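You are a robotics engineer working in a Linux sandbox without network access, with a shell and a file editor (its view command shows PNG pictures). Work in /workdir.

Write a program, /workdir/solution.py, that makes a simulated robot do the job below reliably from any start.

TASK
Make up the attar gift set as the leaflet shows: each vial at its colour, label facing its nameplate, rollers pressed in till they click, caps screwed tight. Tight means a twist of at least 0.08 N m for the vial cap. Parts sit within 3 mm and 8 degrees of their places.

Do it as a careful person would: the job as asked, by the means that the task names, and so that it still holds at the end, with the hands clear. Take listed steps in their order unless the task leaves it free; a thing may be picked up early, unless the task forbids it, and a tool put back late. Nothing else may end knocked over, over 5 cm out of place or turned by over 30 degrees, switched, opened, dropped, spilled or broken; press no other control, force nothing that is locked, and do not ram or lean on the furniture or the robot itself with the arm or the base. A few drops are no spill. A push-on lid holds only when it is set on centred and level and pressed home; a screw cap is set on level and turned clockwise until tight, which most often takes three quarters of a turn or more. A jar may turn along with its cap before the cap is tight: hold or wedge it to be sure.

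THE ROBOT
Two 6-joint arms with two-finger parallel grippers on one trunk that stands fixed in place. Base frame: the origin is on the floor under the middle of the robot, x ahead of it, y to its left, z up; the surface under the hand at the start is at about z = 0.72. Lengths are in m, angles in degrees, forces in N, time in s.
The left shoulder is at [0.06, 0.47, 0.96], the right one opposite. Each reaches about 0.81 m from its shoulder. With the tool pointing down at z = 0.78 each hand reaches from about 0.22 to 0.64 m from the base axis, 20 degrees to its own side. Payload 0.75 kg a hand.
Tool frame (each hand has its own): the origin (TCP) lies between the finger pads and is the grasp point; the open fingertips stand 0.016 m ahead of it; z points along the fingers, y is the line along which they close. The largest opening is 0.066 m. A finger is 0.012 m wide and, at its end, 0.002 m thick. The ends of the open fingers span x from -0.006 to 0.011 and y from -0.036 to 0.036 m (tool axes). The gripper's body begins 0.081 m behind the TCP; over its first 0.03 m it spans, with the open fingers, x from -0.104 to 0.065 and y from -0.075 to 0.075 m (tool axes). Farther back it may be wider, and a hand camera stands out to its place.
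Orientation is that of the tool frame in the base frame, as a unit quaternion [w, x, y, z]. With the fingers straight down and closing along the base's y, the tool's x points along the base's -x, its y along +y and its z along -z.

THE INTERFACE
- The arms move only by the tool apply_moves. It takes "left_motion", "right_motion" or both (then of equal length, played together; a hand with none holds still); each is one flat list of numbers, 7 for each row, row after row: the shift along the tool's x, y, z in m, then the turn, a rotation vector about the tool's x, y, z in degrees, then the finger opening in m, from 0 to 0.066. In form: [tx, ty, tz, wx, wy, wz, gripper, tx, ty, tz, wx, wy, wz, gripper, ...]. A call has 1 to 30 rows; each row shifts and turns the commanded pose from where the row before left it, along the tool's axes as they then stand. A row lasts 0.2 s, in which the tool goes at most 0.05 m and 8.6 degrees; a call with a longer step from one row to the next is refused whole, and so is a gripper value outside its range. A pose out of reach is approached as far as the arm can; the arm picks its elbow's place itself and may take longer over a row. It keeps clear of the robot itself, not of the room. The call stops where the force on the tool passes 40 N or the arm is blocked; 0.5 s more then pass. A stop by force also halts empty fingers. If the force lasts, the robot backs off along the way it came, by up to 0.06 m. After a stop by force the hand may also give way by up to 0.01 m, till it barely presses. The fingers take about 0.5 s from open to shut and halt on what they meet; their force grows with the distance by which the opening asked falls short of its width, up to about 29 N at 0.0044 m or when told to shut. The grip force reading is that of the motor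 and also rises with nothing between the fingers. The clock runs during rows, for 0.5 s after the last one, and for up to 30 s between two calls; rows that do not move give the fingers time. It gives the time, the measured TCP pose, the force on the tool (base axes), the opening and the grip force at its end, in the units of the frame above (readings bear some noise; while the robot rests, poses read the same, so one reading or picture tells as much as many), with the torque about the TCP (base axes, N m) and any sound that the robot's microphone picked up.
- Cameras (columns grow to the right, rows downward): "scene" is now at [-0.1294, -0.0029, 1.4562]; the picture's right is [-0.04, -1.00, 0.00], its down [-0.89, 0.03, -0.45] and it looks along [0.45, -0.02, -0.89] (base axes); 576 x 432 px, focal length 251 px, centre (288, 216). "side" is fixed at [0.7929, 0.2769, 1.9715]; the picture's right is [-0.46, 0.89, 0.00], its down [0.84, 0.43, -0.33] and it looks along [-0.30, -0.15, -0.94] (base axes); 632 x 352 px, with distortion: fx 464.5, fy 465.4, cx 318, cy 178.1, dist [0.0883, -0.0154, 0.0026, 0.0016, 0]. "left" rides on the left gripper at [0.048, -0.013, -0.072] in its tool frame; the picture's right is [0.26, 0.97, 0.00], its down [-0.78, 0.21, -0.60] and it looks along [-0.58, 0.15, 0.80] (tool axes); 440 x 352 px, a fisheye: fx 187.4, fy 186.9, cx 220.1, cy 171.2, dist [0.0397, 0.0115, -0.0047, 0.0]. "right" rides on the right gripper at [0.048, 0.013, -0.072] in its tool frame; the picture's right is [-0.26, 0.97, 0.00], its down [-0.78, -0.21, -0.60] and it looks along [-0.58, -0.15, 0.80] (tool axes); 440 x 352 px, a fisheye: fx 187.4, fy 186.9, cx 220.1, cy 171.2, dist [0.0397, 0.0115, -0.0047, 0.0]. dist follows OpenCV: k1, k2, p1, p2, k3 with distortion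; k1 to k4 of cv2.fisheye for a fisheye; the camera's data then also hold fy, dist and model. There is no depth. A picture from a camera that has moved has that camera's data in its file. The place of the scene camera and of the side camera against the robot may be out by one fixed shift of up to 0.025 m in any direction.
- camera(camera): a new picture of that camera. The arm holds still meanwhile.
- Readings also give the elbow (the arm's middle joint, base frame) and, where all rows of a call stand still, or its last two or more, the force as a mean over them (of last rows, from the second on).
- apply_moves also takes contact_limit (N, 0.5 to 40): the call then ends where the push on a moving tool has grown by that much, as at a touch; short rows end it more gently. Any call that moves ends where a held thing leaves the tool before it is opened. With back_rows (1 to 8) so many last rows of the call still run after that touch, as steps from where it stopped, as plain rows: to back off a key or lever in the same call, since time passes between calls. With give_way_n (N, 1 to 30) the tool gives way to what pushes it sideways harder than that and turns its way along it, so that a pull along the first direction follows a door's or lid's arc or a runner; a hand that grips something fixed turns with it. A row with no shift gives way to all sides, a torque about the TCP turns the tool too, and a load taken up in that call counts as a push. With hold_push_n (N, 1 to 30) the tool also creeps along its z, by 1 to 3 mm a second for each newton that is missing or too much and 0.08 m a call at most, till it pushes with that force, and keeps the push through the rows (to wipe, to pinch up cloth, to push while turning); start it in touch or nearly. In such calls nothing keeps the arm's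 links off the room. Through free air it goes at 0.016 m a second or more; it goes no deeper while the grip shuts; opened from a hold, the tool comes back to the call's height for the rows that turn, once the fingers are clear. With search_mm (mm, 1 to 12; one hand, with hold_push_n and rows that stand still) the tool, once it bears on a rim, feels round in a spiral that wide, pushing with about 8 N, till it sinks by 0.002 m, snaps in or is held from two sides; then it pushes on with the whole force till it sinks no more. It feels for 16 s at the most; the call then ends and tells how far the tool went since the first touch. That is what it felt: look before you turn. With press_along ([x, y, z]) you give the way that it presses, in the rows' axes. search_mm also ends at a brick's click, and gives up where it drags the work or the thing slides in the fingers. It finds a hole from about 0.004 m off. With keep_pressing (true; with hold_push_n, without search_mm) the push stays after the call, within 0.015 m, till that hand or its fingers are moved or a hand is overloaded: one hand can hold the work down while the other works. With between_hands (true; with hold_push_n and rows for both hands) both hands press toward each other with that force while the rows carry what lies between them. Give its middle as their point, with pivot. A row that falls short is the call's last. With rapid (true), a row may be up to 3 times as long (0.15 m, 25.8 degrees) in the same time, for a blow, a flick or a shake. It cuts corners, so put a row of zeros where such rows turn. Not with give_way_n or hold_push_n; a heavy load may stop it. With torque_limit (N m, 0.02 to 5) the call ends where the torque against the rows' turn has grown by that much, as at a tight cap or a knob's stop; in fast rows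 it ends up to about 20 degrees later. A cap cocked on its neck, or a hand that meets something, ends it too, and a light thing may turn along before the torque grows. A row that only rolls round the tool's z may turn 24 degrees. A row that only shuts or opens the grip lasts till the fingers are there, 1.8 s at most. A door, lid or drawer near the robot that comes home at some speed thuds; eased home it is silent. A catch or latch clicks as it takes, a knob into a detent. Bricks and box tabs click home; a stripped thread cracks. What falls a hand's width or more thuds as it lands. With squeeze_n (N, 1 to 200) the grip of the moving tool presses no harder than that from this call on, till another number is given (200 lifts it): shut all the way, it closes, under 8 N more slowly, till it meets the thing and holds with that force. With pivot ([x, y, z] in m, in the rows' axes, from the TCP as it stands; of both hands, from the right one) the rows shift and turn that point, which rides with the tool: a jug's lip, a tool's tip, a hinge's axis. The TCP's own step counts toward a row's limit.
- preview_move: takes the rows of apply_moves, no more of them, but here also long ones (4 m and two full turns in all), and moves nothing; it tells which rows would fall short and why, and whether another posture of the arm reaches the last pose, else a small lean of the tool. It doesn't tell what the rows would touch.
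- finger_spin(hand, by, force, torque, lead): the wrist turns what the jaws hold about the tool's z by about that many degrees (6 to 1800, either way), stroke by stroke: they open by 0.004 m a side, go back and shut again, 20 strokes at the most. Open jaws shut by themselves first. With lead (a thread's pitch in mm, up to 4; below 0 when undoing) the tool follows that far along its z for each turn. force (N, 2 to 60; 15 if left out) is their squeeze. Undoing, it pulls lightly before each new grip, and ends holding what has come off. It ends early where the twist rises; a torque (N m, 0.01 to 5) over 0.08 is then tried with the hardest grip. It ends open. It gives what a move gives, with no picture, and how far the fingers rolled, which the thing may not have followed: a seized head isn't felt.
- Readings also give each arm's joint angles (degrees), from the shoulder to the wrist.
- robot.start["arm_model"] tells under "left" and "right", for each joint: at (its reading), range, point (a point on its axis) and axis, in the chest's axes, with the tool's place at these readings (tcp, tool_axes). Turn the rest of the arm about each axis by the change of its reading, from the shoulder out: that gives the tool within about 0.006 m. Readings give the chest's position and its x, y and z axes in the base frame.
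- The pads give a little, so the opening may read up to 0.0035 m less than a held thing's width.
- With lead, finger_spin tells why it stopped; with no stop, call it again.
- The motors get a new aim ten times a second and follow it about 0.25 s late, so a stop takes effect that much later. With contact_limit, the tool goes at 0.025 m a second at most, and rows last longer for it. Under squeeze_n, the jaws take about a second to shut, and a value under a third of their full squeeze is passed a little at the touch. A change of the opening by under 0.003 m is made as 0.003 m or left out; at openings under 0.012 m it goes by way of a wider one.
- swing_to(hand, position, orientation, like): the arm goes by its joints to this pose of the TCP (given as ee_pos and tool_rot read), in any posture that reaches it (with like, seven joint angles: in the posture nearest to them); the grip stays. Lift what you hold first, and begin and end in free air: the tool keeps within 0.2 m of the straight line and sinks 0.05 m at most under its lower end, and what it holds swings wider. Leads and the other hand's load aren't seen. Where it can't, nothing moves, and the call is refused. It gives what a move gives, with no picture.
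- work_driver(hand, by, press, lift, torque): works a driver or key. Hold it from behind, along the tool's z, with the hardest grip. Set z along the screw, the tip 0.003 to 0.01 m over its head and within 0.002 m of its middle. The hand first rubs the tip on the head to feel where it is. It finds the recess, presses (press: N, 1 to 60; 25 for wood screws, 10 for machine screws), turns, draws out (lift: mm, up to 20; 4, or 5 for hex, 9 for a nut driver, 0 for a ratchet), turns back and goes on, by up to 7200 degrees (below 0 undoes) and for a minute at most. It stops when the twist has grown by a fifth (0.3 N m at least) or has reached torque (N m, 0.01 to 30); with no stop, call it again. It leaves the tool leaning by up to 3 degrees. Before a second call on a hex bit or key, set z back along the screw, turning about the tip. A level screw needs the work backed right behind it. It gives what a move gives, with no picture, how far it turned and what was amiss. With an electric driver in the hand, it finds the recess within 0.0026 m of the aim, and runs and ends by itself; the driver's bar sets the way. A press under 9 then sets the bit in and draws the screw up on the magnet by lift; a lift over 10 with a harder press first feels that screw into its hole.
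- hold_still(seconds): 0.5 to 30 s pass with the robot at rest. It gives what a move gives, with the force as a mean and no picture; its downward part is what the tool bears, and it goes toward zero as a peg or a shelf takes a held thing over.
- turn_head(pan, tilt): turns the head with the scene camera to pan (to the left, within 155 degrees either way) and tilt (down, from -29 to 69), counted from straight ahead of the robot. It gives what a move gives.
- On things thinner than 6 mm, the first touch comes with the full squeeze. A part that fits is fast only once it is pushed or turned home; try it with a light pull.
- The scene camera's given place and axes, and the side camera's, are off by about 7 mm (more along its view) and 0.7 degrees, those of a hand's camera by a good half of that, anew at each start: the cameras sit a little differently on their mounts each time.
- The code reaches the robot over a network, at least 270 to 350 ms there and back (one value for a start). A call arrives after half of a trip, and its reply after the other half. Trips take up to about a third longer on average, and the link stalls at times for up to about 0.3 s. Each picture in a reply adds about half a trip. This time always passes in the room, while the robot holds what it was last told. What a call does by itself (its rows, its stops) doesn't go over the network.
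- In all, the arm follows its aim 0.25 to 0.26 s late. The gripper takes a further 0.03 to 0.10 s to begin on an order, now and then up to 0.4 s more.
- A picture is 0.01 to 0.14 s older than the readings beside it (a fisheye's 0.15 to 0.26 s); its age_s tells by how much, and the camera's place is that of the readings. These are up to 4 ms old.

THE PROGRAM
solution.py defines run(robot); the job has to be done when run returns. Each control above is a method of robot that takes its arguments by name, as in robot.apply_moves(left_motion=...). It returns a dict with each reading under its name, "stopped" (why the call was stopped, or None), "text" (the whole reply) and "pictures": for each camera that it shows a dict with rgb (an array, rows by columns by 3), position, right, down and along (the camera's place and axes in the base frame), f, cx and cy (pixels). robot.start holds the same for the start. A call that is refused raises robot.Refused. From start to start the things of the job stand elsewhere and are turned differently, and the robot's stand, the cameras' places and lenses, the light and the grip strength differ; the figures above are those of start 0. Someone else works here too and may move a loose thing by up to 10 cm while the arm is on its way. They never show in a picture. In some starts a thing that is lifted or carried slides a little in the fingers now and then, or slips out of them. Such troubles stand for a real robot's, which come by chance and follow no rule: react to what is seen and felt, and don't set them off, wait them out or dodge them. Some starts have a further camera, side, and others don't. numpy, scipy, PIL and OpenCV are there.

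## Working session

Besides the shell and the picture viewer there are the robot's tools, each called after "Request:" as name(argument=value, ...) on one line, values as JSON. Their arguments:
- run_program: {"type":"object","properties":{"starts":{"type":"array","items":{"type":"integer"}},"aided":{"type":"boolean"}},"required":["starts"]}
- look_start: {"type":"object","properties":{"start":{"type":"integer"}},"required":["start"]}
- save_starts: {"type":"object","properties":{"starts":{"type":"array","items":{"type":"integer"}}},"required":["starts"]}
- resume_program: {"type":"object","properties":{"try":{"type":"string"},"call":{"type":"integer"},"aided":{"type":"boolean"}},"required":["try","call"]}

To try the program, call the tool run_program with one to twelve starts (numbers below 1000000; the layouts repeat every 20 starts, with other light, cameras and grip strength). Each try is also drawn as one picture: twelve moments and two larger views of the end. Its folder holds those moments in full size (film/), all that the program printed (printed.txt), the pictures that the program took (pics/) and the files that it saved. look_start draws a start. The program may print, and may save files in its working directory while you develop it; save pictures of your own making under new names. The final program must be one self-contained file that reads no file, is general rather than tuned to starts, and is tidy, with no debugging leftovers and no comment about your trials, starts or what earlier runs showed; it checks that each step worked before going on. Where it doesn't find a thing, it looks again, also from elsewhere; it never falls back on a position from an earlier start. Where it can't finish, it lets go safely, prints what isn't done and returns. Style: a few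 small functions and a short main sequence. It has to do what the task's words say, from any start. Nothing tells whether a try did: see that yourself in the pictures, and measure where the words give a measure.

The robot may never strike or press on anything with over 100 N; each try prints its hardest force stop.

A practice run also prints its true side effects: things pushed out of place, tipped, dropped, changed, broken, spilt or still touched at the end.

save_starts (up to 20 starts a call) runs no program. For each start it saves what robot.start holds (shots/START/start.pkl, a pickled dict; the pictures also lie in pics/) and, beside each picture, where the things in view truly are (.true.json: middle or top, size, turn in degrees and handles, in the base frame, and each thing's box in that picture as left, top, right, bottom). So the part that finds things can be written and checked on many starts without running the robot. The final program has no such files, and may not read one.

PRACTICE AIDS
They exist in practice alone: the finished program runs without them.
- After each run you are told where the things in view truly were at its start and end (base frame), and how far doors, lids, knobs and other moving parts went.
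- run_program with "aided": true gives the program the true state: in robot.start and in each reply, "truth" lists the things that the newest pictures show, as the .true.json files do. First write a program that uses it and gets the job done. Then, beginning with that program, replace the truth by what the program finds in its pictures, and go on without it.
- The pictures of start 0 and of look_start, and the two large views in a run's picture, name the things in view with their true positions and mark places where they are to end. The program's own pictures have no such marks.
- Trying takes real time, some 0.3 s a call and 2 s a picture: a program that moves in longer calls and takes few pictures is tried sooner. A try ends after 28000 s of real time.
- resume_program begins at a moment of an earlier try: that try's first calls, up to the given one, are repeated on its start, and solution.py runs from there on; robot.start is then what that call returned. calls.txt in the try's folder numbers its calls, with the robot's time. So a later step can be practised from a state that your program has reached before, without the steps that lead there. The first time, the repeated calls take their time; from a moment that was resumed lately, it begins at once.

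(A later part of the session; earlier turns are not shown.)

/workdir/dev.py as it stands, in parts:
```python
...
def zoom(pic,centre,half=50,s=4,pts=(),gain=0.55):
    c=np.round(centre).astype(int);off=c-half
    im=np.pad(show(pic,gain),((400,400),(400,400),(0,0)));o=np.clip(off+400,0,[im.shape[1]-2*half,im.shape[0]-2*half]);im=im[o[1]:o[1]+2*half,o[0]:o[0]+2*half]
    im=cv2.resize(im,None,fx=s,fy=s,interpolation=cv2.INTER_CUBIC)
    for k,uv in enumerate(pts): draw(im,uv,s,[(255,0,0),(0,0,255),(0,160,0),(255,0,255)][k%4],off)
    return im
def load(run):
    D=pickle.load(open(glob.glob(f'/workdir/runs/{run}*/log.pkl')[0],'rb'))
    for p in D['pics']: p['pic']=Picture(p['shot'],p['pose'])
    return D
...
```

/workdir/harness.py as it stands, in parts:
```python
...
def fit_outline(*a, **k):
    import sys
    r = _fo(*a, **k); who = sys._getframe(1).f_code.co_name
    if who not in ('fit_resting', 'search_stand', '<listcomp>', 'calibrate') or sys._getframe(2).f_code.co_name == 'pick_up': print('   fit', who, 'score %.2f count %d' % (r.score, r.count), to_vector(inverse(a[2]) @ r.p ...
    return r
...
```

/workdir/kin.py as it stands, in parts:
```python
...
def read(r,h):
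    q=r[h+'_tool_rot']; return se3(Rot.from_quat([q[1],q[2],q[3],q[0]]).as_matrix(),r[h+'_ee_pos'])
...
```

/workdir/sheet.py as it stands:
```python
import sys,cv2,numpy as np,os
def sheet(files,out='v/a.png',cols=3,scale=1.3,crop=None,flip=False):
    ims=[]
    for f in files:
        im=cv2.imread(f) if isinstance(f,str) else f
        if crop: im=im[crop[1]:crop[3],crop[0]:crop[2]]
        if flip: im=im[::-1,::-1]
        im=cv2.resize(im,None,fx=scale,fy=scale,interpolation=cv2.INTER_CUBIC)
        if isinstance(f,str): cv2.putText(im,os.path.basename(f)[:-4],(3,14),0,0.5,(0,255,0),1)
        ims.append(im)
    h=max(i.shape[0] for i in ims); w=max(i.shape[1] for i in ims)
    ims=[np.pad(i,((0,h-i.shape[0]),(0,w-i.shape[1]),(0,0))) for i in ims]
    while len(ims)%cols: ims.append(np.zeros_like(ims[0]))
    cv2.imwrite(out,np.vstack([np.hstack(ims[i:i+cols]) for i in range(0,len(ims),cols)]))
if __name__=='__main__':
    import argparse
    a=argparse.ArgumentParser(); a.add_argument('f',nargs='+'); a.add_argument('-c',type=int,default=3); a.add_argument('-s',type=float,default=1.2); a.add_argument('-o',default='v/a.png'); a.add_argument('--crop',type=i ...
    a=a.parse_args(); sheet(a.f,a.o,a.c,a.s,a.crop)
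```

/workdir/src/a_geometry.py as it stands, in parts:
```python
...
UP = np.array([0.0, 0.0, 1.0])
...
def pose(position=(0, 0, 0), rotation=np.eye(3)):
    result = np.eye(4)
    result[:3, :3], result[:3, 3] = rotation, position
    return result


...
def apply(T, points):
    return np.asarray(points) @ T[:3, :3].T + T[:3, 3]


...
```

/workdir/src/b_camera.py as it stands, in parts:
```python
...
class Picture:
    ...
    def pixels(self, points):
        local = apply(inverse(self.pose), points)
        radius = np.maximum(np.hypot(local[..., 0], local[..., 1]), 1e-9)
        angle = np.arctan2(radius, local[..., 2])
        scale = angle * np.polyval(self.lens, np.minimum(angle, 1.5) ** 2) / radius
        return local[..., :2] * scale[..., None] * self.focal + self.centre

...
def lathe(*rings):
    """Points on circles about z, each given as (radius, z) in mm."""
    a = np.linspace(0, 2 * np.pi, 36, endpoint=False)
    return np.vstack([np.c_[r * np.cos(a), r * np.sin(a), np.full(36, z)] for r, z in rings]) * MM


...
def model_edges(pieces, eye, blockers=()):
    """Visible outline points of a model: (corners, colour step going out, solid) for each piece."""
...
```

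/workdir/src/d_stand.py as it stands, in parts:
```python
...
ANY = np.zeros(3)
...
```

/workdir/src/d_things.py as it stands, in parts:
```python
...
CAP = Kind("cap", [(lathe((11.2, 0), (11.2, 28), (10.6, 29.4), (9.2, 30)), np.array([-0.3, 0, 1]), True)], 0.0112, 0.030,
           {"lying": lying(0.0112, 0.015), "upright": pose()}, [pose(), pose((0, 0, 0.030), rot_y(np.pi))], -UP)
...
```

```bash
cd /workdir && cut -c1-200 runs/019_start0/out.txt
```

```text
restore 0.00026457513110643416 /workdir/cal/ck_937.3000_0.3140_-0.0039_0.8325_0.3978_-0.4709_0.9780.pkl 937.3
      above attar gi [0.367, -0.037, 0.732] 150.0 0 | rose att [0.416, -0.065, 0.758] 150.0 0 | vial cap [0.416, -0.065, 0.796] 52.0 0
down n 9 t 954.9 p [413.99 -64.98 810.23] miss [ 0.31  0.09  0.77 -0.07 -0.6  -0.1 ] gap 0.0341 gf 0.0 F [-3.0, -2.5, -1.3] M [0.1, -0.14, -0.01] lag [ 0.   -0.44 -0.38 -0.38  0.64  0.16] sag [-0.05 -
[  48.66   47.     64.68    0.53   68.66 -140.86]
      down attar gi [0.367, -0.037, 0.732] 150.0 0 | rose att [0.416, -0.065, 0.758] 150.0 0 | vial cap [0.416, -0.065, 0.796] 52.0 0
gripped n 11 t 957.0 p [413.87 -65.02 810.22] q6 -138.4 lag6 0.37 gap 0.0218 gf 10.8 F [-2.4, -3.1, -0.1] M [0.07, -0.15, 0.01]
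rolled n 12 t 960.6 p [415.6  -65.11 811.34] q6 141.5 lag6 0.46 gap 0.0218 gf 10.8 F [0.0, -1.8, 0.4] M [-0.01, -0.02, -0.01]
      rolled attar gi [0.366, -0.034, 0.732] 150.0 0 | rose att [0.415, -0.062, 0.761] 147.0 1 | vial cap [0.416, -0.063, 0.798] 133.0 1
back n 18 t 969.1 p [414.   -64.61 810.87] q6 -137.9 lag6 0.02 gap 0.0338 gf 0.1 F [-4.1, -4.4, 0.1] M [0.15, -0.09, 0.02]
gripped n 19 t 971.0 p [414.99 -64.12 811.67] q6 -137.7 lag6 -0.18 gap 0.0222 gf 12.0 F [-4.4, -4.3, 1.3] M [0.21, -0.08, 0.0]
rolled n 20 t 974.6 p [415.06 -64.55 811.47] q6 141.5 lag6 0.62 gap 0.0221 gf 11.1 F [-1.9, -1.6, 0.2] M [0.1, -0.14, -0.01]
      rolled attar gi [0.366, -0.036, 0.732] 150.0 0 | rose att [0.415, -0.064, 0.759] 146.0 0 | vial cap [0.415, -0.064, 0.795] -143.0 0
back n 25 t 982.1 p [414.65 -64.65 810.65] q6 -137.8 lag6 0.05 gap 0.0341 gf 0.0 F [1.6, 0.8, 0.5] M [0.02, 0.02, -0.05]
gripped n 26 t 983.7 p [415.14 -65.07 810.64] q6 -137.8 lag6 0.04 gap 0.0224 gf 9.9 F [2.9, 4.3, 0.8] M [0.01, 0.1, -0.02]
rolled n 27 t 987.4 p [414.15 -65.58 809.69] q6 141.9 lag6 0.34 gap 0.0224 gf 9.9 F [-3.8, -4.2, -0.4] M [0.13, -0.14, 0.0]
      rolled attar gi [0.366, -0.037, 0.732] 149.0 0 | rose att [0.414, -0.066, 0.759] 145.0 1 | vial cap [0.414, -0.066, 0.793] -62.0 1
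back n 38 t 1001.1 p [414.27 -65.15 810.87] q6 -137.8 lag6 0.00 gap 0.0344 gf 0.0 F [-2.3, -2.2, -1.0] M [-0.12, 0.14, -0.03]
CHECKPOINT near call 559 t 1002.4
gripped n 40 t 1003.6 p [414.48 -64.93 811.07] q6 -137.8 lag6 0.01 gap 0.0216 gf 29.0 F [-5.9, -6.9, 0.8] M [0.03, -0.13, 0.0]
pushed n 42 t 1006.5 p [415.1  -65.45 810.29] q6 -138.0 lag6 0.21 gap 0.0216 gf 28.8 F [-3.1, -3.5, 10.4] M [0.2, -0.1, 0.03]
rolled n 43 t 1008.0 p [415.54 -65.11 810.09] q6 -133.3 lag6 0.49 gap 0.0216 gf 28.6 F [0.8, 1.0, 12.1] M [0.12, -0.04, 0.02]
rolled n 44 t 1009.2 p [415.34 -65.33 810.  ] q6 -127.9 lag6 0.11 gap 0.0216 gf 28.9 F [0.2, 1.1, 11.0] M [0.1, 0.08, 0.03]
rolled n 45 t 1010.4 p [415.53 -65.34 809.93] q6 -122.8 lag6 0.01 gap 0.0216 gf 29.0 F [-0.5, -2.2, 11.3] M [0.19, -0.04, -0.03]
      rolled attar gi [0.366, -0.037, 0.732] 149.0 0 | rose att [0.414, -0.066, 0.758] 146.0 0 | vial cap [0.415, -0.065, 0.792] -77.0 0
rolled n 47 t 1012.1 p [415.55 -65.76 809.86] q6 -118.4 lag6 0.60 gap 0.0216 gf 29.1 F [1.6, 1.8, 9.6] M [-0.12, 0.03, 0.02]
rolled n 48 t 1013.4 p [415.52 -65.74 809.86] q6 -113.3 lag6 0.51 gap 0.0216 gf 29.0 F [2.0, 1.5, 10.2] M [-0.15, 0.03, 0.02]
rolled n 49 t 1014.7 p [415.33 -65.72 809.83] q6 -108.1 lag6 0.30 gap 0.0216 gf 28.6 F [2.1, 0.6, 11.7] M [-0.12, 0.04, 0.03]
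      rolled attar gi [0.366, -0.037, 0.732] 149.0 0 | rose att [0.414, -0.066, 0.758] 146.0 0 | vial cap [0.415, -0.065, 0.792] -92.0 0
rolled n 51 t 1016.4 p [415.62 -65.64 809.78] q6 -103.2 lag6 0.40 gap 0.0216 gf 28.8 F [1.9, 2.5, 9.3] M [-0.05, -0.04, 0.05]
rolled n 52 t 1017.6 p [415.63 -65.75 809.79] q6 -98.4 lag6 0.59 gap 0.0216 gf 29.0 F [3.0, 2.1, 11.7] M [-0.16, 0.05, 0.04]
rolled n 53 t 1018.8 p [415.76 -65.69 809.68] q6 -93.3 lag6 0.52 gap 0.0216 gf 28.8 F [0.5, 0.7, 13.1] M [-0.03, -0.07, 0.09]
      rolled attar gi [0.366, -0.037, 0.732] 149.0 0 | rose att [0.415, -0.065, 0.758] 146.0 0 | vial cap [0.415, -0.065, 0.791] -107.0 0
rolled n 55 t 1020.5 p [415.43 -65.9  809.61] q6 -88.5 lag6 0.71 gap 0.0216 gf 29.4 F [-2.5, -5.0, 9.1] M [0.23, -0.22, 0.08]
rolled n 56 t 1021.8 p [415.44 -65.85 809.26] q6 -84.0 lag6 1.20 gap 0.0215 gf 28.8 F [0.8, -0.2, 7.3] M [0.05, -0.13, 0.12]
rolled n 57 t 1023.0 p [415.24 -65.98 809.13] q6 -79.0 lag6 1.20 gap 0.0215 gf 28.8 F [0.5, -0.2, 8.5] M [-0.07, -0.09, 0.16]
      rolled attar gi [0.366, -0.037, 0.732] 149.0 0 | rose att [0.414, -0.065, 0.758] 145.0 0 | vial cap [0.415, -0.065, 0.791] -121.0 0
rolled n 59 t 1024.7 p [415.38 -65.87 808.93] q6 -73.9 lag6 1.10 gap 0.0213 gf 29.3 F [4.3, 4.1, 12.5] M [-0.11, 0.22, 0.15]
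rolled n 60 t 1025.9 p [415.26 -65.96 808.84] q6 -69.0 lag6 1.21 gap 0.0213 gf 28.9 F [4.4, 4.0, 13.2] M [-0.1, 0.12, 0.13]
rolled n 61 t 1027.1 p [415.13 -65.83 808.73] q6 -64.5 lag6 1.71 gap 0.0215 gf 28.9 F [1.7, 0.4, 8.3] M [-0.12, 0.11, 0.24]
      rolled attar gi [0.367, -0.036, 0.732] 148.0 0 | rose att [0.415, -0.065, 0.758] 144.0 0 | vial cap [0.415, -0.065, 0.791] -134.0 0
rolled n 63 t 1028.9 p [415.24 -65.55 808.38] q6 -59.8 lag6 2.01 gap 0.0215 gf 29.0 F [4.3, 4.4, 10.7] M [-0.11, 0.15, 0.26]
rolled n 64 t 1030.1 p [414.95 -65.99 807.96] q6 -54.1 lag6 1.29 gap 0.0217 gf 29.0 F [-2.1, -3.7, 8.1] M [0.27, -0.08, 0.22]
rolled n 65 t 1031.3 p [415.18 -66.9  807.86] q6 -48.3 lag6 0.50 gap 0.0213 gf 28.4 F [-1.3, -0.7, 7.8] M [0.07, -0.02, 0.07]
      rolled attar gi [0.37, -0.031, 0.732] 143.0 0 | rose att [0.415, -0.064, 0.758] 140.0 1 | vial cap [0.415, -0.064, 0.791] -139.0 1
rolled n 67 t 1033.0 p [415.02 -67.24 807.51] q6 -43.8 lag6 1.00 gap 0.021 gf 28.9 F [-3.0, -4.7, 8.7] M [0.19, -0.03, 0.11]
rolled n 68 t 1034.2 p [414.9  -67.94 807.69] q6 -39.4 lag6 1.61 gap 0.0209 gf 28.8 F [-3.6, -5.1, 8.5] M [0.18, -0.01, 0.18]
rolled n 69 t 1035.6 p [414.65 -67.55 807.41] q6 -33.7 lag6 0.91 gap 0.0204 gf 29.7 F [-2.2, -4.3, 8.9] M [0.13, -0.05, 0.15]
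      rolled attar gi [0.371, -0.028, 0.732] 142.0 0 | rose att [0.415, -0.062, 0.758] 140.0 0 | vial cap [0.415, -0.061, 0.791] -138.0 0
rolled n 71 t 1037.3 p [413.8  -68.62 806.97] q6 -28.4 lag6 0.60 gap 0.0198 gf 28.7 F [-6.3, -7.7, 9.1] M [0.14, -0.03, 0.1]
rolled n 72 t 1038.6 p [414.64 -68.19 806.45] q6 -23.4 lag6 0.60 gap 0.0181 gf 28.9 F [0.1, 0.0, 6.2] M [-0.07, 0.0, 0.0]
rolled n 73 t 1039.8 p [414.11 -68.53 805.59] q6 -18.4 lag6 0.61 gap 0.0177 gf 29.4 F [1.0, 1.0, 9.4] M [-0.14, 0.14, 0.05]
      rolled attar gi [0.372, -0.026, 0.732] 142.0 0 | rose att [0.417, -0.06, 0.758] 142.0 2 | vial cap [0.417, -0.059, 0.792] -137.0 2
  [75 apply_moves] 1041.8 stopped in row 2 (right hand): the held thing left the tool; the commanded pose is now the measured one ['stopped in row 2 (right hand): the held thing left the tool; the com
rolled n 75 t 1041.8 p [413.11 -69.74 799.7 ] q6 -15.4 lag6 0.00 gap 0.0 gf 20.8 F [0.1, 0.6, 0.6] M [0.07, 0.02, 0.01]
rolled n 76 t 1043.0 p [413.12 -69.65 799.72] q6 -10.5 lag6 0.10 gap 0.0 gf 20.9 F [2.2, 3.3, 0.1] M [-0.17, 0.09, 0.03]
rolled n 77 t 1044.2 p [413.11 -69.49 799.73] q6 -5.7 lag6 0.29 gap 0.0 gf 20.6 F [3.5, 4.5, 0.3] M [-0.13, 0.08, -0.01]
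      rolled attar gi [0.373, -0.022, 0.732] 145.0 0 | rose att [0.42, -0.052, 0.759] 145.0 5
rolled n 79 t 1046.0 p [413.34 -69.53 799.7 ] q6 -0.6 lag6 0.20 gap 0.0 gf 20.2 F [-0.4, -0.7, -0.9] M [0.15, -0.1, 0.01]
rolled n 80 t 1047.2 p [413.25 -69.44 799.7 ] q6 4.3 lag6 0.29 gap 0.0 gf 20.5 F [3.2, 3.4, -0.7] M [-0.16, 0.11, 0.01]
rolled n 81 t 1048.4 p [412.83 -69.95 799.71] q6 9.3 lag6 0.28 gap 0.0 gf 20.6 F [-4.1, -5.1, 0.4] M [0.14, -0.05, 0.0]
      rolled attar gi [0.373, -0.022, 0.732] 145.0 0 | rose att [0.421, -0.052, 0.759] 145.0 6
rolled n 83 t 1050.1 p [412.03 -69.85 799.87] q6 14.3 lag6 0.30 gap 0.0 gf 20.6 F [-3.6, -4.0, -0.1] M [0.16, -0.09, 0.01]
rolled n 84 t 1051.3 p [411.71 -69.23 799.83] q6 19.3 lag6 0.28 gap 0.0 gf 21.0 F [-3.6, -3.8, 0.4] M [0.18, -0.14, -0.05]
rolled n 85 t 1052.5 p [411.28 -69.2  800.03] q6 23.8 lag6 0.79 gap 0.0 gf 20.4 F [0.9, 1.7, 0.4] M [-0.15, 0.07, -0.02]
      rolled attar gi [0.374, -0.022, 0.732] 145.0 0
rolled n 87 t 1054.2 p [411.17 -68.55 800.15] q6 29.1 lag6 0.49 gap 0.0 gf 20.3 F [1.5, 2.0, 0.3] M [-0.15, 0.12, 0.03]
rolled n 88 t 1055.5 p [410.74 -68.88 800.17] q6 34.1 lag6 0.49 gap 0.0 gf 20.7 F [-3.5, -3.3, 0.6] M [0.15, -0.15, -0.02]
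rolled n 89 t 1056.7 p [410.63 -68.29 800.1 ] q6 39.1 lag6 0.49 gap 0.0 gf 20.7 F [-4.3, -5.5, 1.1] M [0.2, -0.13, 0.0]
      rolled attar gi [0.375, -0.021, 0.732] 146.0 0
```

```bash
cd /workdir && cat dev.py && cat > t25.py <<'EOF'
exec(open('dev.py').read())
D=load(sys.argv[1]);ims=[]
for p in [D['pics'][int(i)] for i in sys.argv[2].split(',')]:
    pic=p['pic'];t=min([t for t in p['truth'] if 'cap' in t['name']],key=lambda t:np.linalg.norm(t['centre'][:2]-p['tool'][:2,3]))
    T=pose(np.array(t['centre'])-.015*UP);c=pic.pixels(np.array(t['centre']))
    f=fit_outline([pic],CAP.pieces,T,(2,2,.3,.1,.1,.1),(4,3,2,2));print(f.score,f.count,(f.pose-T)[:3,3]*1e3)
    e=model_edges([(apply(f.pose,c_),s,so) for c_,s,so in CAP.pieces],pic.eye)[0]
    im=zoom(pic,c,60,4,[pic.pixels(e[::3])],gain=.45);cv2.putText(im,'%d %s'%(p['n'],p['tag']),(3,14),0,.5,(0,255,0),1);ims.append(im)
sheet(ims,'v/a.png',3,1)
EOF
python t25.py 019_start0 0,1,2,4,6,8
```

```text
import glob,pickle,sys
for _f in sorted(glob.glob('/workdir/src/[a-y]_*.py')): exec(compile(open(_f).read(),_f,'exec'))
from sheet import sheet
np.set_printoptions(precision=2,suppress=True,linewidth=200)
def given_pose(p):
    U,_,V=np.linalg.svd(np.column_stack([p['right'],p['down'],p['along']])); return pose(p['position'],U@V)
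def show(pic,gain=0.55): return (np.clip(pic.light*gain,0,1)**(1/2.2)*255).astype(np.uint8)[:,:,::-1].copy()
def draw(im,uv,s,col=(0,0,255),off=(0,0)):
    for u in np.asarray(uv).reshape(-1,2): cv2.circle(im,(int(((u[0]-off[0]+.5)*s-.5)*16),int(((u[1]-off[1]+.5)*s-.5)*16)),14,col,-1,cv2.LINE_AA,4)
def zoom(pic,centre,half=50,s=4,pts=(),gain=0.55):
    c=np.round(centre).astype(int);off=c-half
    im=np.pad(show(pic,gain),((400,400),(400,400),(0,0)));o=np.clip(off+400,0,[im.shape[1]-2*half,im.shape[0]-2*half]);im=im[o[1]:o[1]+2*half,o[0]:o[0]+2*half]
    im=cv2.resize(im,None,fx=s,fy=s,interpolation=cv2.INTER_CUBIC)
    for k,uv in enumerate(pts): draw(im,uv,s,[(255,0,0),(0,0,255),(0,160,0),(255,0,255)][k%4],off)
    return im
def load(run):
    D=pickle.load(open(glob.glob(f'/workdir/runs/{run}*/log.pkl')[0],'rb'))
    for p in D['pics']: p['pic']=Picture(p['shot'],p['pose'])
    return D
def raw(p): return p['shot']['rgb'][:,:,::-1].copy()
U6=np.repeat([1e3,57.296],3)
def plane(pic,T,u=(-20,20),v=(-5,65),s=8,gain=.5,grid=5):
    """picture laid on the x-z plane of T (mm), with a grid"""
    U,V=np.meshgrid(np.arange(u[0],u[1],1/s),np.arange(v[1],v[0],-1/s))
    im=lookup(show(pic,gain),pic.pixels(apply(T,np.dstack([U,0*U,V])*MM)),cv2.INTER_CUBIC).copy()
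    for a in range(int(np.ceil(u[0]/grid))*grid,u[1],grid):
        for b in range(int(np.ceil(v[0]/grid))*grid,v[1],grid):
            cv2.circle(im,(int((a-u[0])*s),int((v[1]-b)*s)),1 if (a%10 or b%10) else 2,(255,0,0) if a and b else (0,0,255),-1)
    return im
def facing(T,eye):
    e=apply(inverse(T),eye);return T@pose((0,0,0),rot_z(heading(e)+np.pi/2))
def poly_dist(pic,corners,pts):
    """signed pixel distance of pts from a convex piece's outline"""
    ring=silhouette(corners,pic.eye)-pic.eye
    inward=unit(np.cross(ring,np.roll(ring,-1,0)))
    return -(unit(pic.rays(pts))@inward.T).min(1)*pic.focal[0]
def fit_shape(sets,make,p0,psig,sigma=(3,3,.05,.1,.1,5),reaches=(3,2,2,2),view_sigma=0.4):
    """sets: list of (pictures,T). returns params, poses"""
    p=np.array(p0,float);Ts=[T for _,T in sets];nv=sum(len(s[0]) for s in sets);sh=np.zeros((nv,2))
    for reach in reaches:
        obs=[];M=make(p);v=0
        for k,(pics,_) in enumerate(sets):
            for pic in pics:
                eye=apply(inverse(Ts[k]),pic.eye)
                for m,piece in enumerate(M):
                    pts,al=outline(piece[0],eye);keep=np.ones(len(pts),bool)
                    for o in M:
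                        if o is not piece and o[2] and piece[2]: keep&=~covered(pts,o[0],eye,.004)
                    if len(piece)>3: keep&=piece[3](pts,eye)
                    if keep.sum()<2: continue
                    e,n,f,_=find_edges(pic,apply(Ts[k],pts[keep]),al[keep]@Ts[k][:3,:3].T,np.tile(piece[1],(keep.sum(),1)),reach)
                    if f.any(): obs.append((k,v,pic,m,e[f]))
                v+=1
        sg=np.array(sigma)*np.repeat([MM,DEG],3)
        def res(x):
            M=make(x[:len(p)]);TT=[Ts[k]@from_vector(x[len(p)+6*k:][:6]*sg) for k in range(len(sets))];S=x[len(p)+6*len(sets):].reshape(-1,2)
            return np.concatenate([poly_dist(pic,apply(TT[k],M[m][0]),e+S[v]) for k,v,pic,m,e in obs]+[(x[:len(p)]-p0)/psig*.3,x[len(p):len(p)+6*len(sets)]*.3,S.ravel()/view_sigma*.3*3])
        r=least_squares(res,np.r_[p,np.zeros(6*len(sets)),sh.ravel()],loss='soft_l1',f_scale=.3,max_nfev=12,diff_step=None,x_scale=1.0)
        p=r.x[:len(p)];Ts=[Ts[k]@from_vector(r.x[len(p)+6*k:][:6]*sg) for k in range(len(sets))];sh=r.x[len(p)+6*len(sets):].reshape(-1,2)
        print(p,'med',np.median(abs(r.fun)).round(3),len(r.fun))
    return p,Ts
def overlay(pic,M,T,half=40,s=5,gain=.5):
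    pts,al,st=model_edges([m[:3] for m in M],apply(inverse(T),pic.eye))
    uv=pic.pixels(apply(T,pts));return zoom(pic,(uv.min(0)+uv.max(0))/2,half,s,[uv],gain)
def lying(c,yaw,length): 
    return pose(c,rot_z(yaw)@rot_y(np.pi/2))@pose((0,0,-length/2))
def recal(D):
    for p in D['pics']:
        o,m,e=D['cal'][p['hand']];p['pic'].pose=forward(p['hand'],p['readings']+o)@m@from_vector(e)
    return D
DS=(0,1,2,3,5,6,7,9,12,15,16,19)
def data(s):
    D=pickle.load(open(f'runs/009_start{s}/log.pkl','rb'));parts,fix,stand=pickle.load(open(f'runs/009_start{s}/parts.pkl','rb'))
    P=[p for p in D['pics'] if p['tag']]
    for p in P: p['pic']=Picture(p['shot'],p['pose'])
    return P,parts,fix,stand
0.5454545454545454 30 [-0.24 -1.08  0.01]
0.6395348837209303 55 [ 0.75 -1.1   0.05]
0.4827586206896552 42 [0.34 1.27 0.27]
0.44047619047619047 37 [0.61 0.66 0.2 ]
0.2647058823529412 18 [-0.21 -0.18 -0.05]
0.22727272727272727 15 [ 0.02  0.   -0.09]
```

View /workdir/v/a.png

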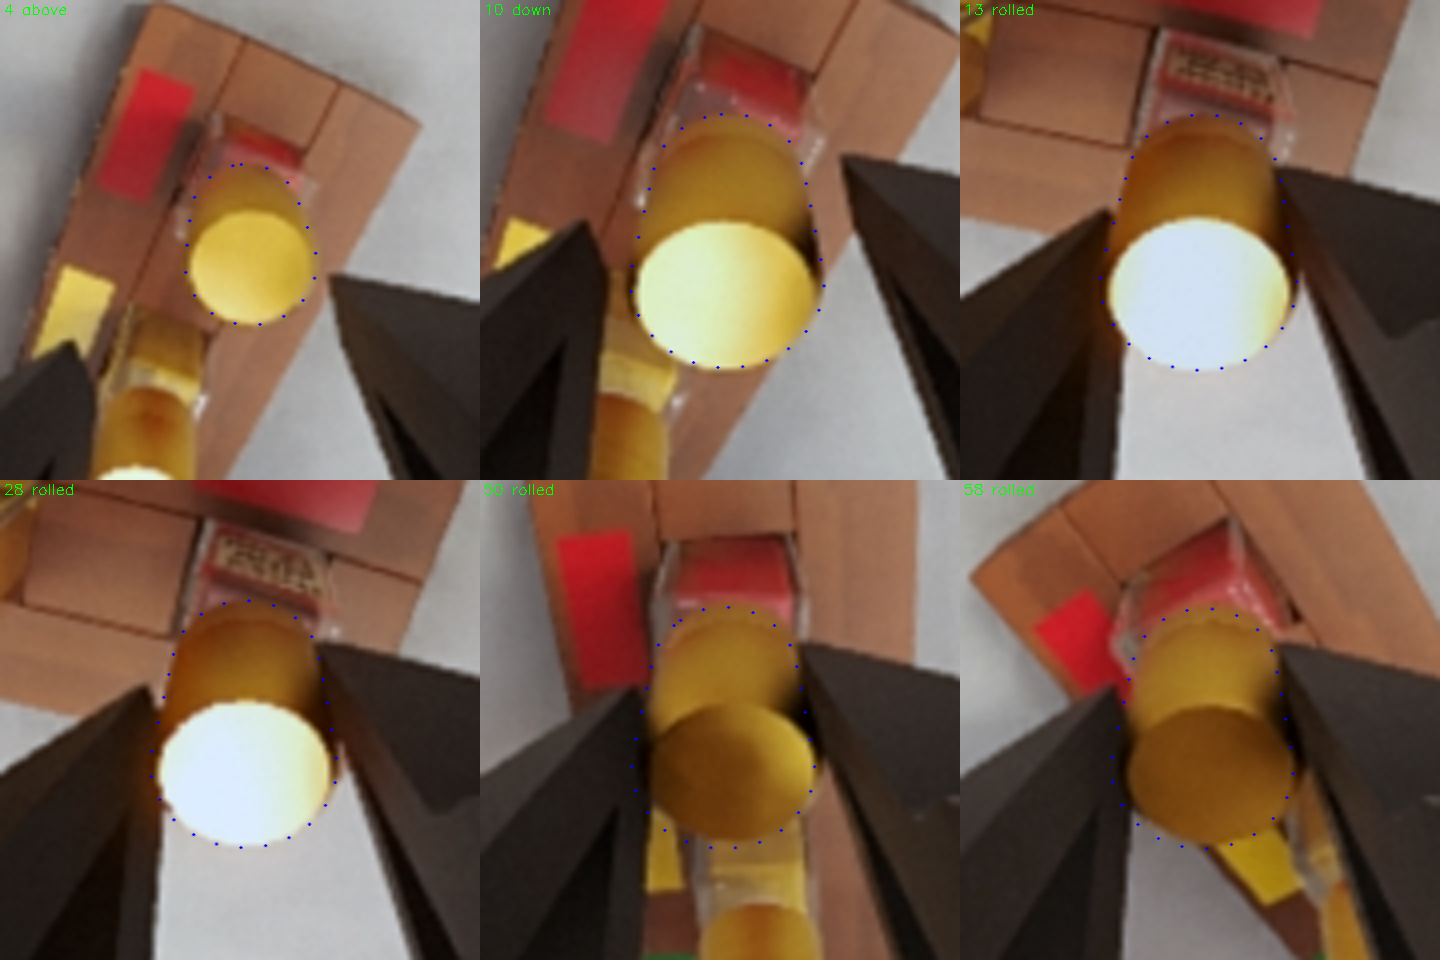

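```bash
cd /workdir && cat > t25.py <<'EOF'
exec(open('dev.py').read())
ims=[]
for run,idx in (('019_start0',(0,1,2,3,4,5,6,7,8)),('017_start0',(0,1,2,3,4,5)),('018_start0',(0,1,2,3,4,5))):
  D=load(run)
  for p in [D['pics'][i] for i in idx]:
    pic=p['pic'];t=min([t for t in p['truth'] if 'cap' in t['name']],key=lambda t:np.linalg.norm(t['centre'][:2]-p['tool'][:2,3]))
    T=pose(np.array(t['centre'])-.015*UP);c=pic.pixels(np.array(t['centre']));out=[]
    for r,h in ((10.5,30),(11,30),(11,31)):
        M=[(lathe((r,h)),ANY,False),(lathe((11,0),(11,h)),ANY,False)]
        f=fit_outline([pic],M,T,(2,2,2,.1,.1,.1),(4,3,2,2));out.append('%.2f %s'%(f.score,(f.pose-T)[:3,3]*1e3))
    print(p['n'],p['tag'],' | '.join(out))
EOF
python t25.py; python - <<'EOF'
import pickle
D=pickle.load(open('/workdir/runs/019_start0/log.pkl','rb'))
print([t for t in D['pics'][0]['truth'] if 'cap' in t['name'] or 'rose' in t['name']][:2])
EOF
```

```text
4 above 0.70 [-1.57 -1.22 -4.31] | 0.63 [-2.96 -1.36 -7.68] | 0.63 [-2.58 -1.41 -7.87]
10 down 0.54 [ 0.33 -1.27 -1.11] | 0.58 [ 0.35 -1.2  -1.48] | 0.57 [-0.19 -1.22 -3.05]
13 rolled 0.54 [-0.43 -1.3  -4.1 ] | 0.79 [-1.11 -3.47 -7.14] | 0.68 [-1.06 -3.14 -7.74]
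21 rolled 0.52 [ 0.04 -1.23 -2.85] | 0.73 [-0.46 -3.45 -5.88] | 0.73 [-0.43 -3.23 -6.61]
28 rolled 0.57 [ 0.09 -0.96 -3.38] | 0.75 [-0.5  -3.43 -6.74] | 0.71 [-0.47 -3.12 -7.37]
46 rolled 0.63 [-2.52  0.   -4.99] | 0.53 [-2.91  0.43 -5.99] | 0.53 [-2.02  0.27 -5.84]
50 rolled 0.55 [-1.72  0.01 -3.71] | 0.50 [-2.07  0.57 -4.86] | 0.36 [-0.28 -0.41 -0.28]
54 rolled 0.55 [-0.5   0.27 -2.25] | 0.53 [-0.28  0.45 -2.18] | 0.55 [-0.5   0.65 -3.54]
58 rolled 0.54 [-0.68  0.27 -2.14] | 0.54 [-0.63  0.65 -2.9 ] | 0.58 [-0.79  0.92 -4.19]
3 above 0.59 [-1.25 -0.47  0.52] | 0.63 [-1.4  -0.49  0.05] | 0.59 [-1.33 -0.47 -1.04]
10 down 0.58 [-1.19 -0.53 -0.02] | 0.62 [-1.08 -0.32 -0.57] | 0.58 [-0.74 -0.2  -1.97]
12 spun 0.62 [-0.84  0.74 -0.68] | 0.61 [-1.2   0.82 -0.66] | 0.55 [-0.15  0.68 -2.79]
14 spun 0.58 [-0.81  0.05 -0.83] | 0.68 [-0.49  0.14 -1.48] | 0.62 [ 0.2   0.01 -3.21]
16 spun 0.68 [-0.99  0.97 -0.79] | 0.70 [-0.64  0.92 -1.49] | 0.67 [-0.09  0.78 -3.11]
18 spun 0.51 [ 0.31  1.   -1.48] | 0.52 [ 0.69  0.48 -2.65] | 0.59 [ 0.62  0.63 -3.46]
3 above 0.62 [-1.08 -0.59  0.1 ] | 0.66 [-1.39 -0.65 -0.16] | 0.67 [-1.02 -0.53 -1.77]
11 down 0.63 [-1.7  -1.32 -0.06] | 0.61 [-1.31 -1.05 -1.03] | 0.63 [-0.78 -0.83 -2.66]
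13 spun 0.54 [ 0.41 -0.45 -2.34] | 0.63 [-0.8  -3.5  -6.35] | 0.53 [-0.44 -2.89 -6.49]
15 spun 0.59 [ 0.27 -0.95 -3.42] | 0.69 [-0.54 -3.35 -6.81] | 0.52 [-0.3  -0.31 -4.21]
17 spun 0.58 [ 0.32 -0.49 -2.34] | 0.72 [-0.43 -2.95 -5.9 ] | 0.67 [-0.41 -2.79 -6.73]
19 spun 0.52 [ 0.59 -0.46 -2.25] | 0.60 [-0.16 -2.96 -5.86] | 0.59 [ 0.05 -2.58 -6.31]
[{'name': 'rose attar vial', 'centre': [0.416, -0.065, 0.758], 'size': [0.024, 0.024, 0.06], 'yaw': 150.0, 'tilt': 0, 'foot_top_z': [0.728, 0.788]}, {'name': 'vial cap', 'centre': [0.416, -0.065, 0.796], 'size': [0.023, 0.023, 0.03], 'yaw': 52.0, 'tilt': 0, 'foot_top_z': [0.781, 0.811]}]
```

```bash
cd /workdir && cat > t25.py <<'EOF'
exec(open('dev.py').read())
ims=[]
for run,idx in (('019_start0',(0,1,2,4,5,8)),('017_start0',(0,1,2,4)),('018_start0',(0,1,2,4))):
  D=load(run)
  for p in [D['pics'][i] for i in idx]:
    pic=p['pic'];t=min([t for t in p['truth'] if 'cap' in t['name']],key=lambda t:np.linalg.norm(t['centre'][:2]-p['tool'][:2,3]))
    T=pose(np.array(t['centre'])-.015*UP);c=pic.pixels(np.array(t['centre']));out=[]
    for r,h in ((9.8,30),(10.2,30),(10.6,29.5),(11,29),(11,28)):
        M=[(lathe((r,h)),ANY,False)]
        f=fit_outline([pic],M,T,(2,2,.2,.1,.1,.1),(4,3,2,2));out.append('%.2f %s'%(f.score,(f.pose-T)[:2,3]*1e3))
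    print(p['n'],p['tag'],' | '.join(out))
    f=fit_outline([pic],[(lathe((10.2,30)),ANY,False)],T,(2,2,.2,.1,.1,.1),(4,3,2,2))
    ims.append(zoom(pic,c,45,4,[pic.pixels(apply(f.pose,lathe((10.2,30))))],gain=.45))
sheet(ims[:12],'v/a.png',4,1)
EOF
python t25.py
```

```text
4 above 0.90 [ 0.01 -0.96] | 0.98 [-0.2  -1.08] | 0.53 [-0.69 -1.19] | 0.35 [-1.42 -1.14] | 0.39 [-1.67 -0.98]
10 down 0.92 [ 0.77 -0.83] | 0.95 [ 0.3  -0.88] | 0.48 [-0.18 -1.19] | 0.36 [-0.73 -1.49] | 0.40 [-1.34 -1.22]
13 rolled 0.90 [0.51 1.27] | 0.89 [0.39 0.75] | 0.57 [0.58 0.12] | 0.36 [-0.32 -0.42] | 0.41 [-0.14 -1.01]
28 rolled 0.86 [0.93 1.23] | 0.97 [0.81 0.75] | 0.46 [0.85 0.07] | 0.40 [-0.38  0.38] | 0.44 [-0.39 -0.23]
46 rolled 0.98 [ 0.41 -1.2 ] | 0.71 [ 0.13 -0.84] | 0.46 [-0.22 -0.31] | 0.39 [-0.63  0.19] | 0.42 [-1.37  0.2 ]
58 rolled 0.90 [-0.65 -1.13] | 0.78 [-0.63 -0.74] | 0.57 [-0.46 -0.09] | 0.56 [-0.29  0.55] | 0.54 [-0.7   1.03]
3 above 0.71 [-0.4  -0.48] | 0.81 [-0.3  -0.33] | 0.57 [-0.36  0.13] | 0.39 [-0.64  0.18] | 0.51 [0.27 0.59]
10 down 0.78 [-0.95  0.01] | 0.85 [-0.55  0.08] | 0.48 [ 0.03 -0.03] | 0.40 [ 0.62 -0.18] | 0.39 [1.08 0.26]
12 spun 0.77 [-0.59  0.87] | 0.77 [-0.33  0.77] | 0.55 [-0.87  0.81] | 0.57 [-0.91  0.89] | 0.50 [0.13 0.68]
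16 spun 0.84 [-0.79  1.05] | 0.88 [-0.42  1.03] | 0.57 [-0.99  0.86] | 0.55 [-0.88  0.79] | 0.56 [-0.12  0.71]
3 above 0.76 [-0.75 -0.4 ] | 0.86 [-0.51 -0.29] | 0.56 [-0.16 -0.63] | 0.46 [ 0.29 -0.89] | 0.48 [ 0.62 -0.69]
11 down 0.79 [-1.5  -0.59] | 0.93 [-1.08 -0.64] | 0.51 [-0.46 -0.59] | 0.36 [ 0.29 -0.53] | 0.40 [ 0.7  -0.15]
13 spun 0.90 [0.55 1.06] | 0.78 [0.57 0.56] | 0.51 [0.82 0.05] | 0.33 [ 0.36 -0.85] | 0.38 [ 0.58 -1.13]
17 spun 0.60 [0.73 1.3 ] | 0.95 [0.63 0.8 ] | 0.69 [0.72 0.2 ] | 0.37 [ 0.35 -0.51] | 0.37 [ 0.36 -0.96]
```

View /workdir/v/a.png

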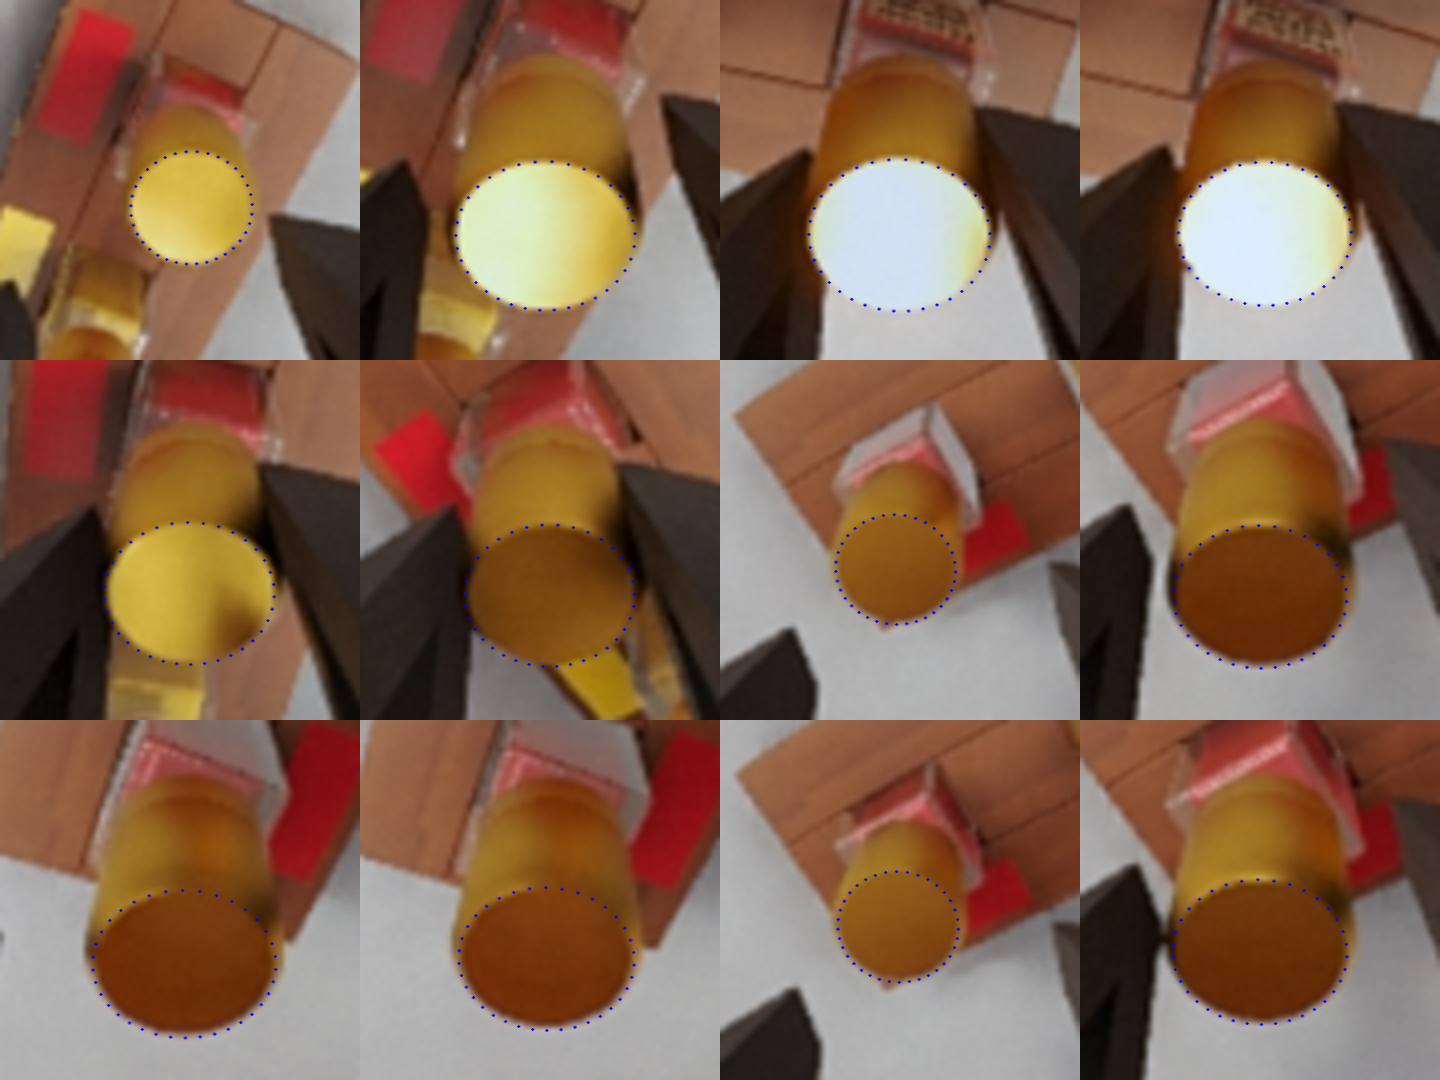

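```bash
cd /workdir && cat t17.py; grep -n "PLAN\|looking\|gave\|fit stand\|Trouble" runs/016_start3/out.txt | cut -c1-170 | tail -22; grep -n "PLAN\|looking\|gave\|Trouble\|released roller\|find_on_axis" runs/016_start4/out.txt | cut -c1-170 | tail
```

```text
exec(open('dev.py').read())
import time
from layouts import things
class Rb: start=pickle.load(open('shots/0/start.pkl','rb'))
def bench_of(s):
    B=Bench(Rb);B.room=[PLATFORM,leaflet_block(.66)];B.front=.27 if s in(2,5,15) else .22
    for t in things(s):
        c=np.array(t['centre']);y=t['yaw']*DEG
        if 'stand' in t['name']: B.stand=level_pose(*c[:2],y,STAND_TOP)
        elif t['name']=='leaflet' and c[1]>-.25: B.room[1]=leaflet_block(c[0]-.1,y+np.pi/2)
        elif 'attar vial' in t['name']: B.parts.append(Part([v for v in VIALS if v.name in t['name']][0],level_pose(*c[:2],y,TABLE)))
        elif t['name'] in('roller plug','vial cap'):
            k=ROLLER if 'roller' in t['name'] else CAP;B.parts.append(Part(k,level_pose(*c[:2],y+np.pi,TABLE)@k.rests['lying']))
    return B
def desc(c):
    g=c.grasp.pose;return '%s%s p%d c%.1f'%(c.arm.hand[0],'' if c.final else '*E' if abs(g[2,1])>.5 else '*',round(np.arccos(np.clip(-g[2,2],-1,1))/DEG),c.cost)
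if __name__=='__main__':
  for s in map(int,sys.argv[1:]):
    B=bench_of(s);t0=time.time();c=plan_stand(B);out=[]
    d0=stand_dislike(B,B.stand,B.blocks(B))
    if c: B.stand=c.end;out.append('stand %s at %s move %s'%(desc(c),(c.grasp.pose[:2,3]*1e3).round(),(np.r_[c.end[:2,3]-c.start[:2,3],0]*1e3+[0,0,wrap(heading(c.end[:,0])-heading(c.start[:,0]))/DEG]).round()))
    print(s,'dislike %.1f -> %.1f'%(d0,stand_dislike(B,B.stand,B.blocks(B))),out,'%.1fs'%(time.time()-t0),[round(np.linalg.norm((B.pocket(v)[:3,3]-SHOULDER[h])[:2]),2).item() for h in SHOULDER for v in VIALS]);out=[];t0=time.time()
    for level,h in((0,VIAL_FOOT),(ROLLER,NECK_TOP-.005),(CAP,NECK_TOP-.005)):
        for v in VIALS:
            k=level or v;P=[p for p in B.parts if p.kind is k]
            if not P: continue
            p=P[0];o=[]
            for _ in range(3):
                try: c=plan_carry(B,p,B.pocket(v,h),B.blocks(p,v))
                except Trouble as e: o.append('FAIL %s %d'%(p.middle.round(2),heading(p.pose[:,2])/DEG));break
                o.append(desc(c));p.pose=c.end
                if c.final: break
            B.parts.remove(p);B.built[v].append(p);out.append(k.name[:3]+' '+'>'.join(o))
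    print('    ',' | '.join(out),'%.1fs'%(time.time()-t0),flush=True)
38:   fit stand n142 est [349.42 -65.34 732.  ] tilt 0 yaw 33 true-est [2.58 3.34 0.  ] tilt 0 yaw 32.0
47:PLAN khus right final pitch 0 cost 0.0  [ 0.41 -0.17  0.72] [ 0.4  -0.04  0.74] cam z -0.00 -0.00
52:   fit stand n182 est [348.93 -69.68 732.  ] tilt 0 yaw 33 true-est [3.07 5.68 0.  ] tilt 0 yaw 32.0
63:   fit stand n198 est [350.13 -76.39 732.  ] tilt 0 yaw 32 true-est [3.87 4.39 0.  ] tilt 0 yaw 31.0
73:PLAN roller left stage pitch 65 cost 4.4  [0.34 0.28 0.73] [0.27 0.13 0.73] cam z 0.42 0.42
77:PLAN roller right final pitch 55 cost 0.5  [0.27 0.13 0.73] [ 0.3  -0.11  0.78] cam z -0.57 0.82
80:   fit stand n266 est [347.6  -79.37 732.  ] tilt 0 yaw 31 true-est [3.4  3.37 0.  ] tilt 0 yaw 31.0
91:the roller cannot be brought to its place; looking again
93:   fit stand n315 est [346.47 -79.19 732.  ] tilt 0 yaw 31 true-est [3.53 3.19 0.  ] tilt 0 yaw 31.0
95:PLAN roller left stage pitch 90 cost 5.1  [0.46 0.36 0.73] [0.39 0.05 0.73] cam z 0.00 0.00
99:PLAN roller left final pitch 55 cost 0.5  [0.38 0.05 0.73] [ 0.35 -0.08  0.78] cam z -0.57 0.82
102:   fit stand n384 est [345.96 -79.69 732.  ] tilt 0 yaw 31 true-est [4.04 3.69 0.  ] tilt 0 yaw 31.0
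112:the roller is not where it was seen; looking again
114:   fit stand n419 est [346.98 -79.12 732.  ] tilt 0 yaw 31 true-est [3.02 3.12 0.  ] tilt 0 yaw 31.0
116:the roller cannot be brought to its place; looking again
118:   fit stand n456 est [346.39 -79.43 732.  ] tilt 0 yaw 31 true-est [3.61 3.43 0.  ] tilt 0 yaw 31.0
119:the roller is not where it was seen; looking again
121:   fit stand n491 est [346.54 -79.84 732.  ] tilt 0 yaw 31 true-est [3.46 3.84 0.  ] tilt 0 yaw 31.0
123:the roller cannot be brought to its place; looking again
125:   fit stand n528 est [346.2  -79.23 732.  ] tilt 0 yaw 31 true-est [3.8  3.23 0.  ] tilt 0 yaw 31.0
134:    raise Trouble("gave up")
135:<run_path>.Trouble: gave up
122:the roller does not find the neck; looking again
123:   released roller n452 est [448.98  -0.74 727.96] tilt 90 yaw 90 true-est [ 1.02 -3.26 -0.96] tilt 90 yaw -1.0
127:PLAN roller left stage pitch 90 cost 9.2 ends [0.27 0.16 0.73] [0.39 0.11 0.73] cam z 0.26 0.00
129:   released roller n511 est [391.73 120.01 728.07] tilt 90 yaw 90 true-est [-2.73 -2.01 -1.07] tilt 90 yaw 2.0
131:PLAN roller left final pitch 65 cost 0.7  [0.39 0.11 0.73] [ 0.35 -0.01  0.78] cam z -0.42 0.91
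137:   fit find_on_axis score 0.79 count 31 [-0.77 -0.46 -0.08  0.    0.    0.  ]
156:   released roller n600 est [347.23  -8.35 792.86] tilt 1 yaw -132 true-est [-3.23 -3.65 -0.86] tilt 0 yaw 59.0
157:   fit find_on_axis score 0.36 count 15 [ 0.69 -0.4   0.01  0.    0.    0.  ]
166:    raise Trouble(f"the roller does not stand in the {vial.name} vial")
167:<run_path>.Trouble: the roller does not stand in the jasmine vial
```

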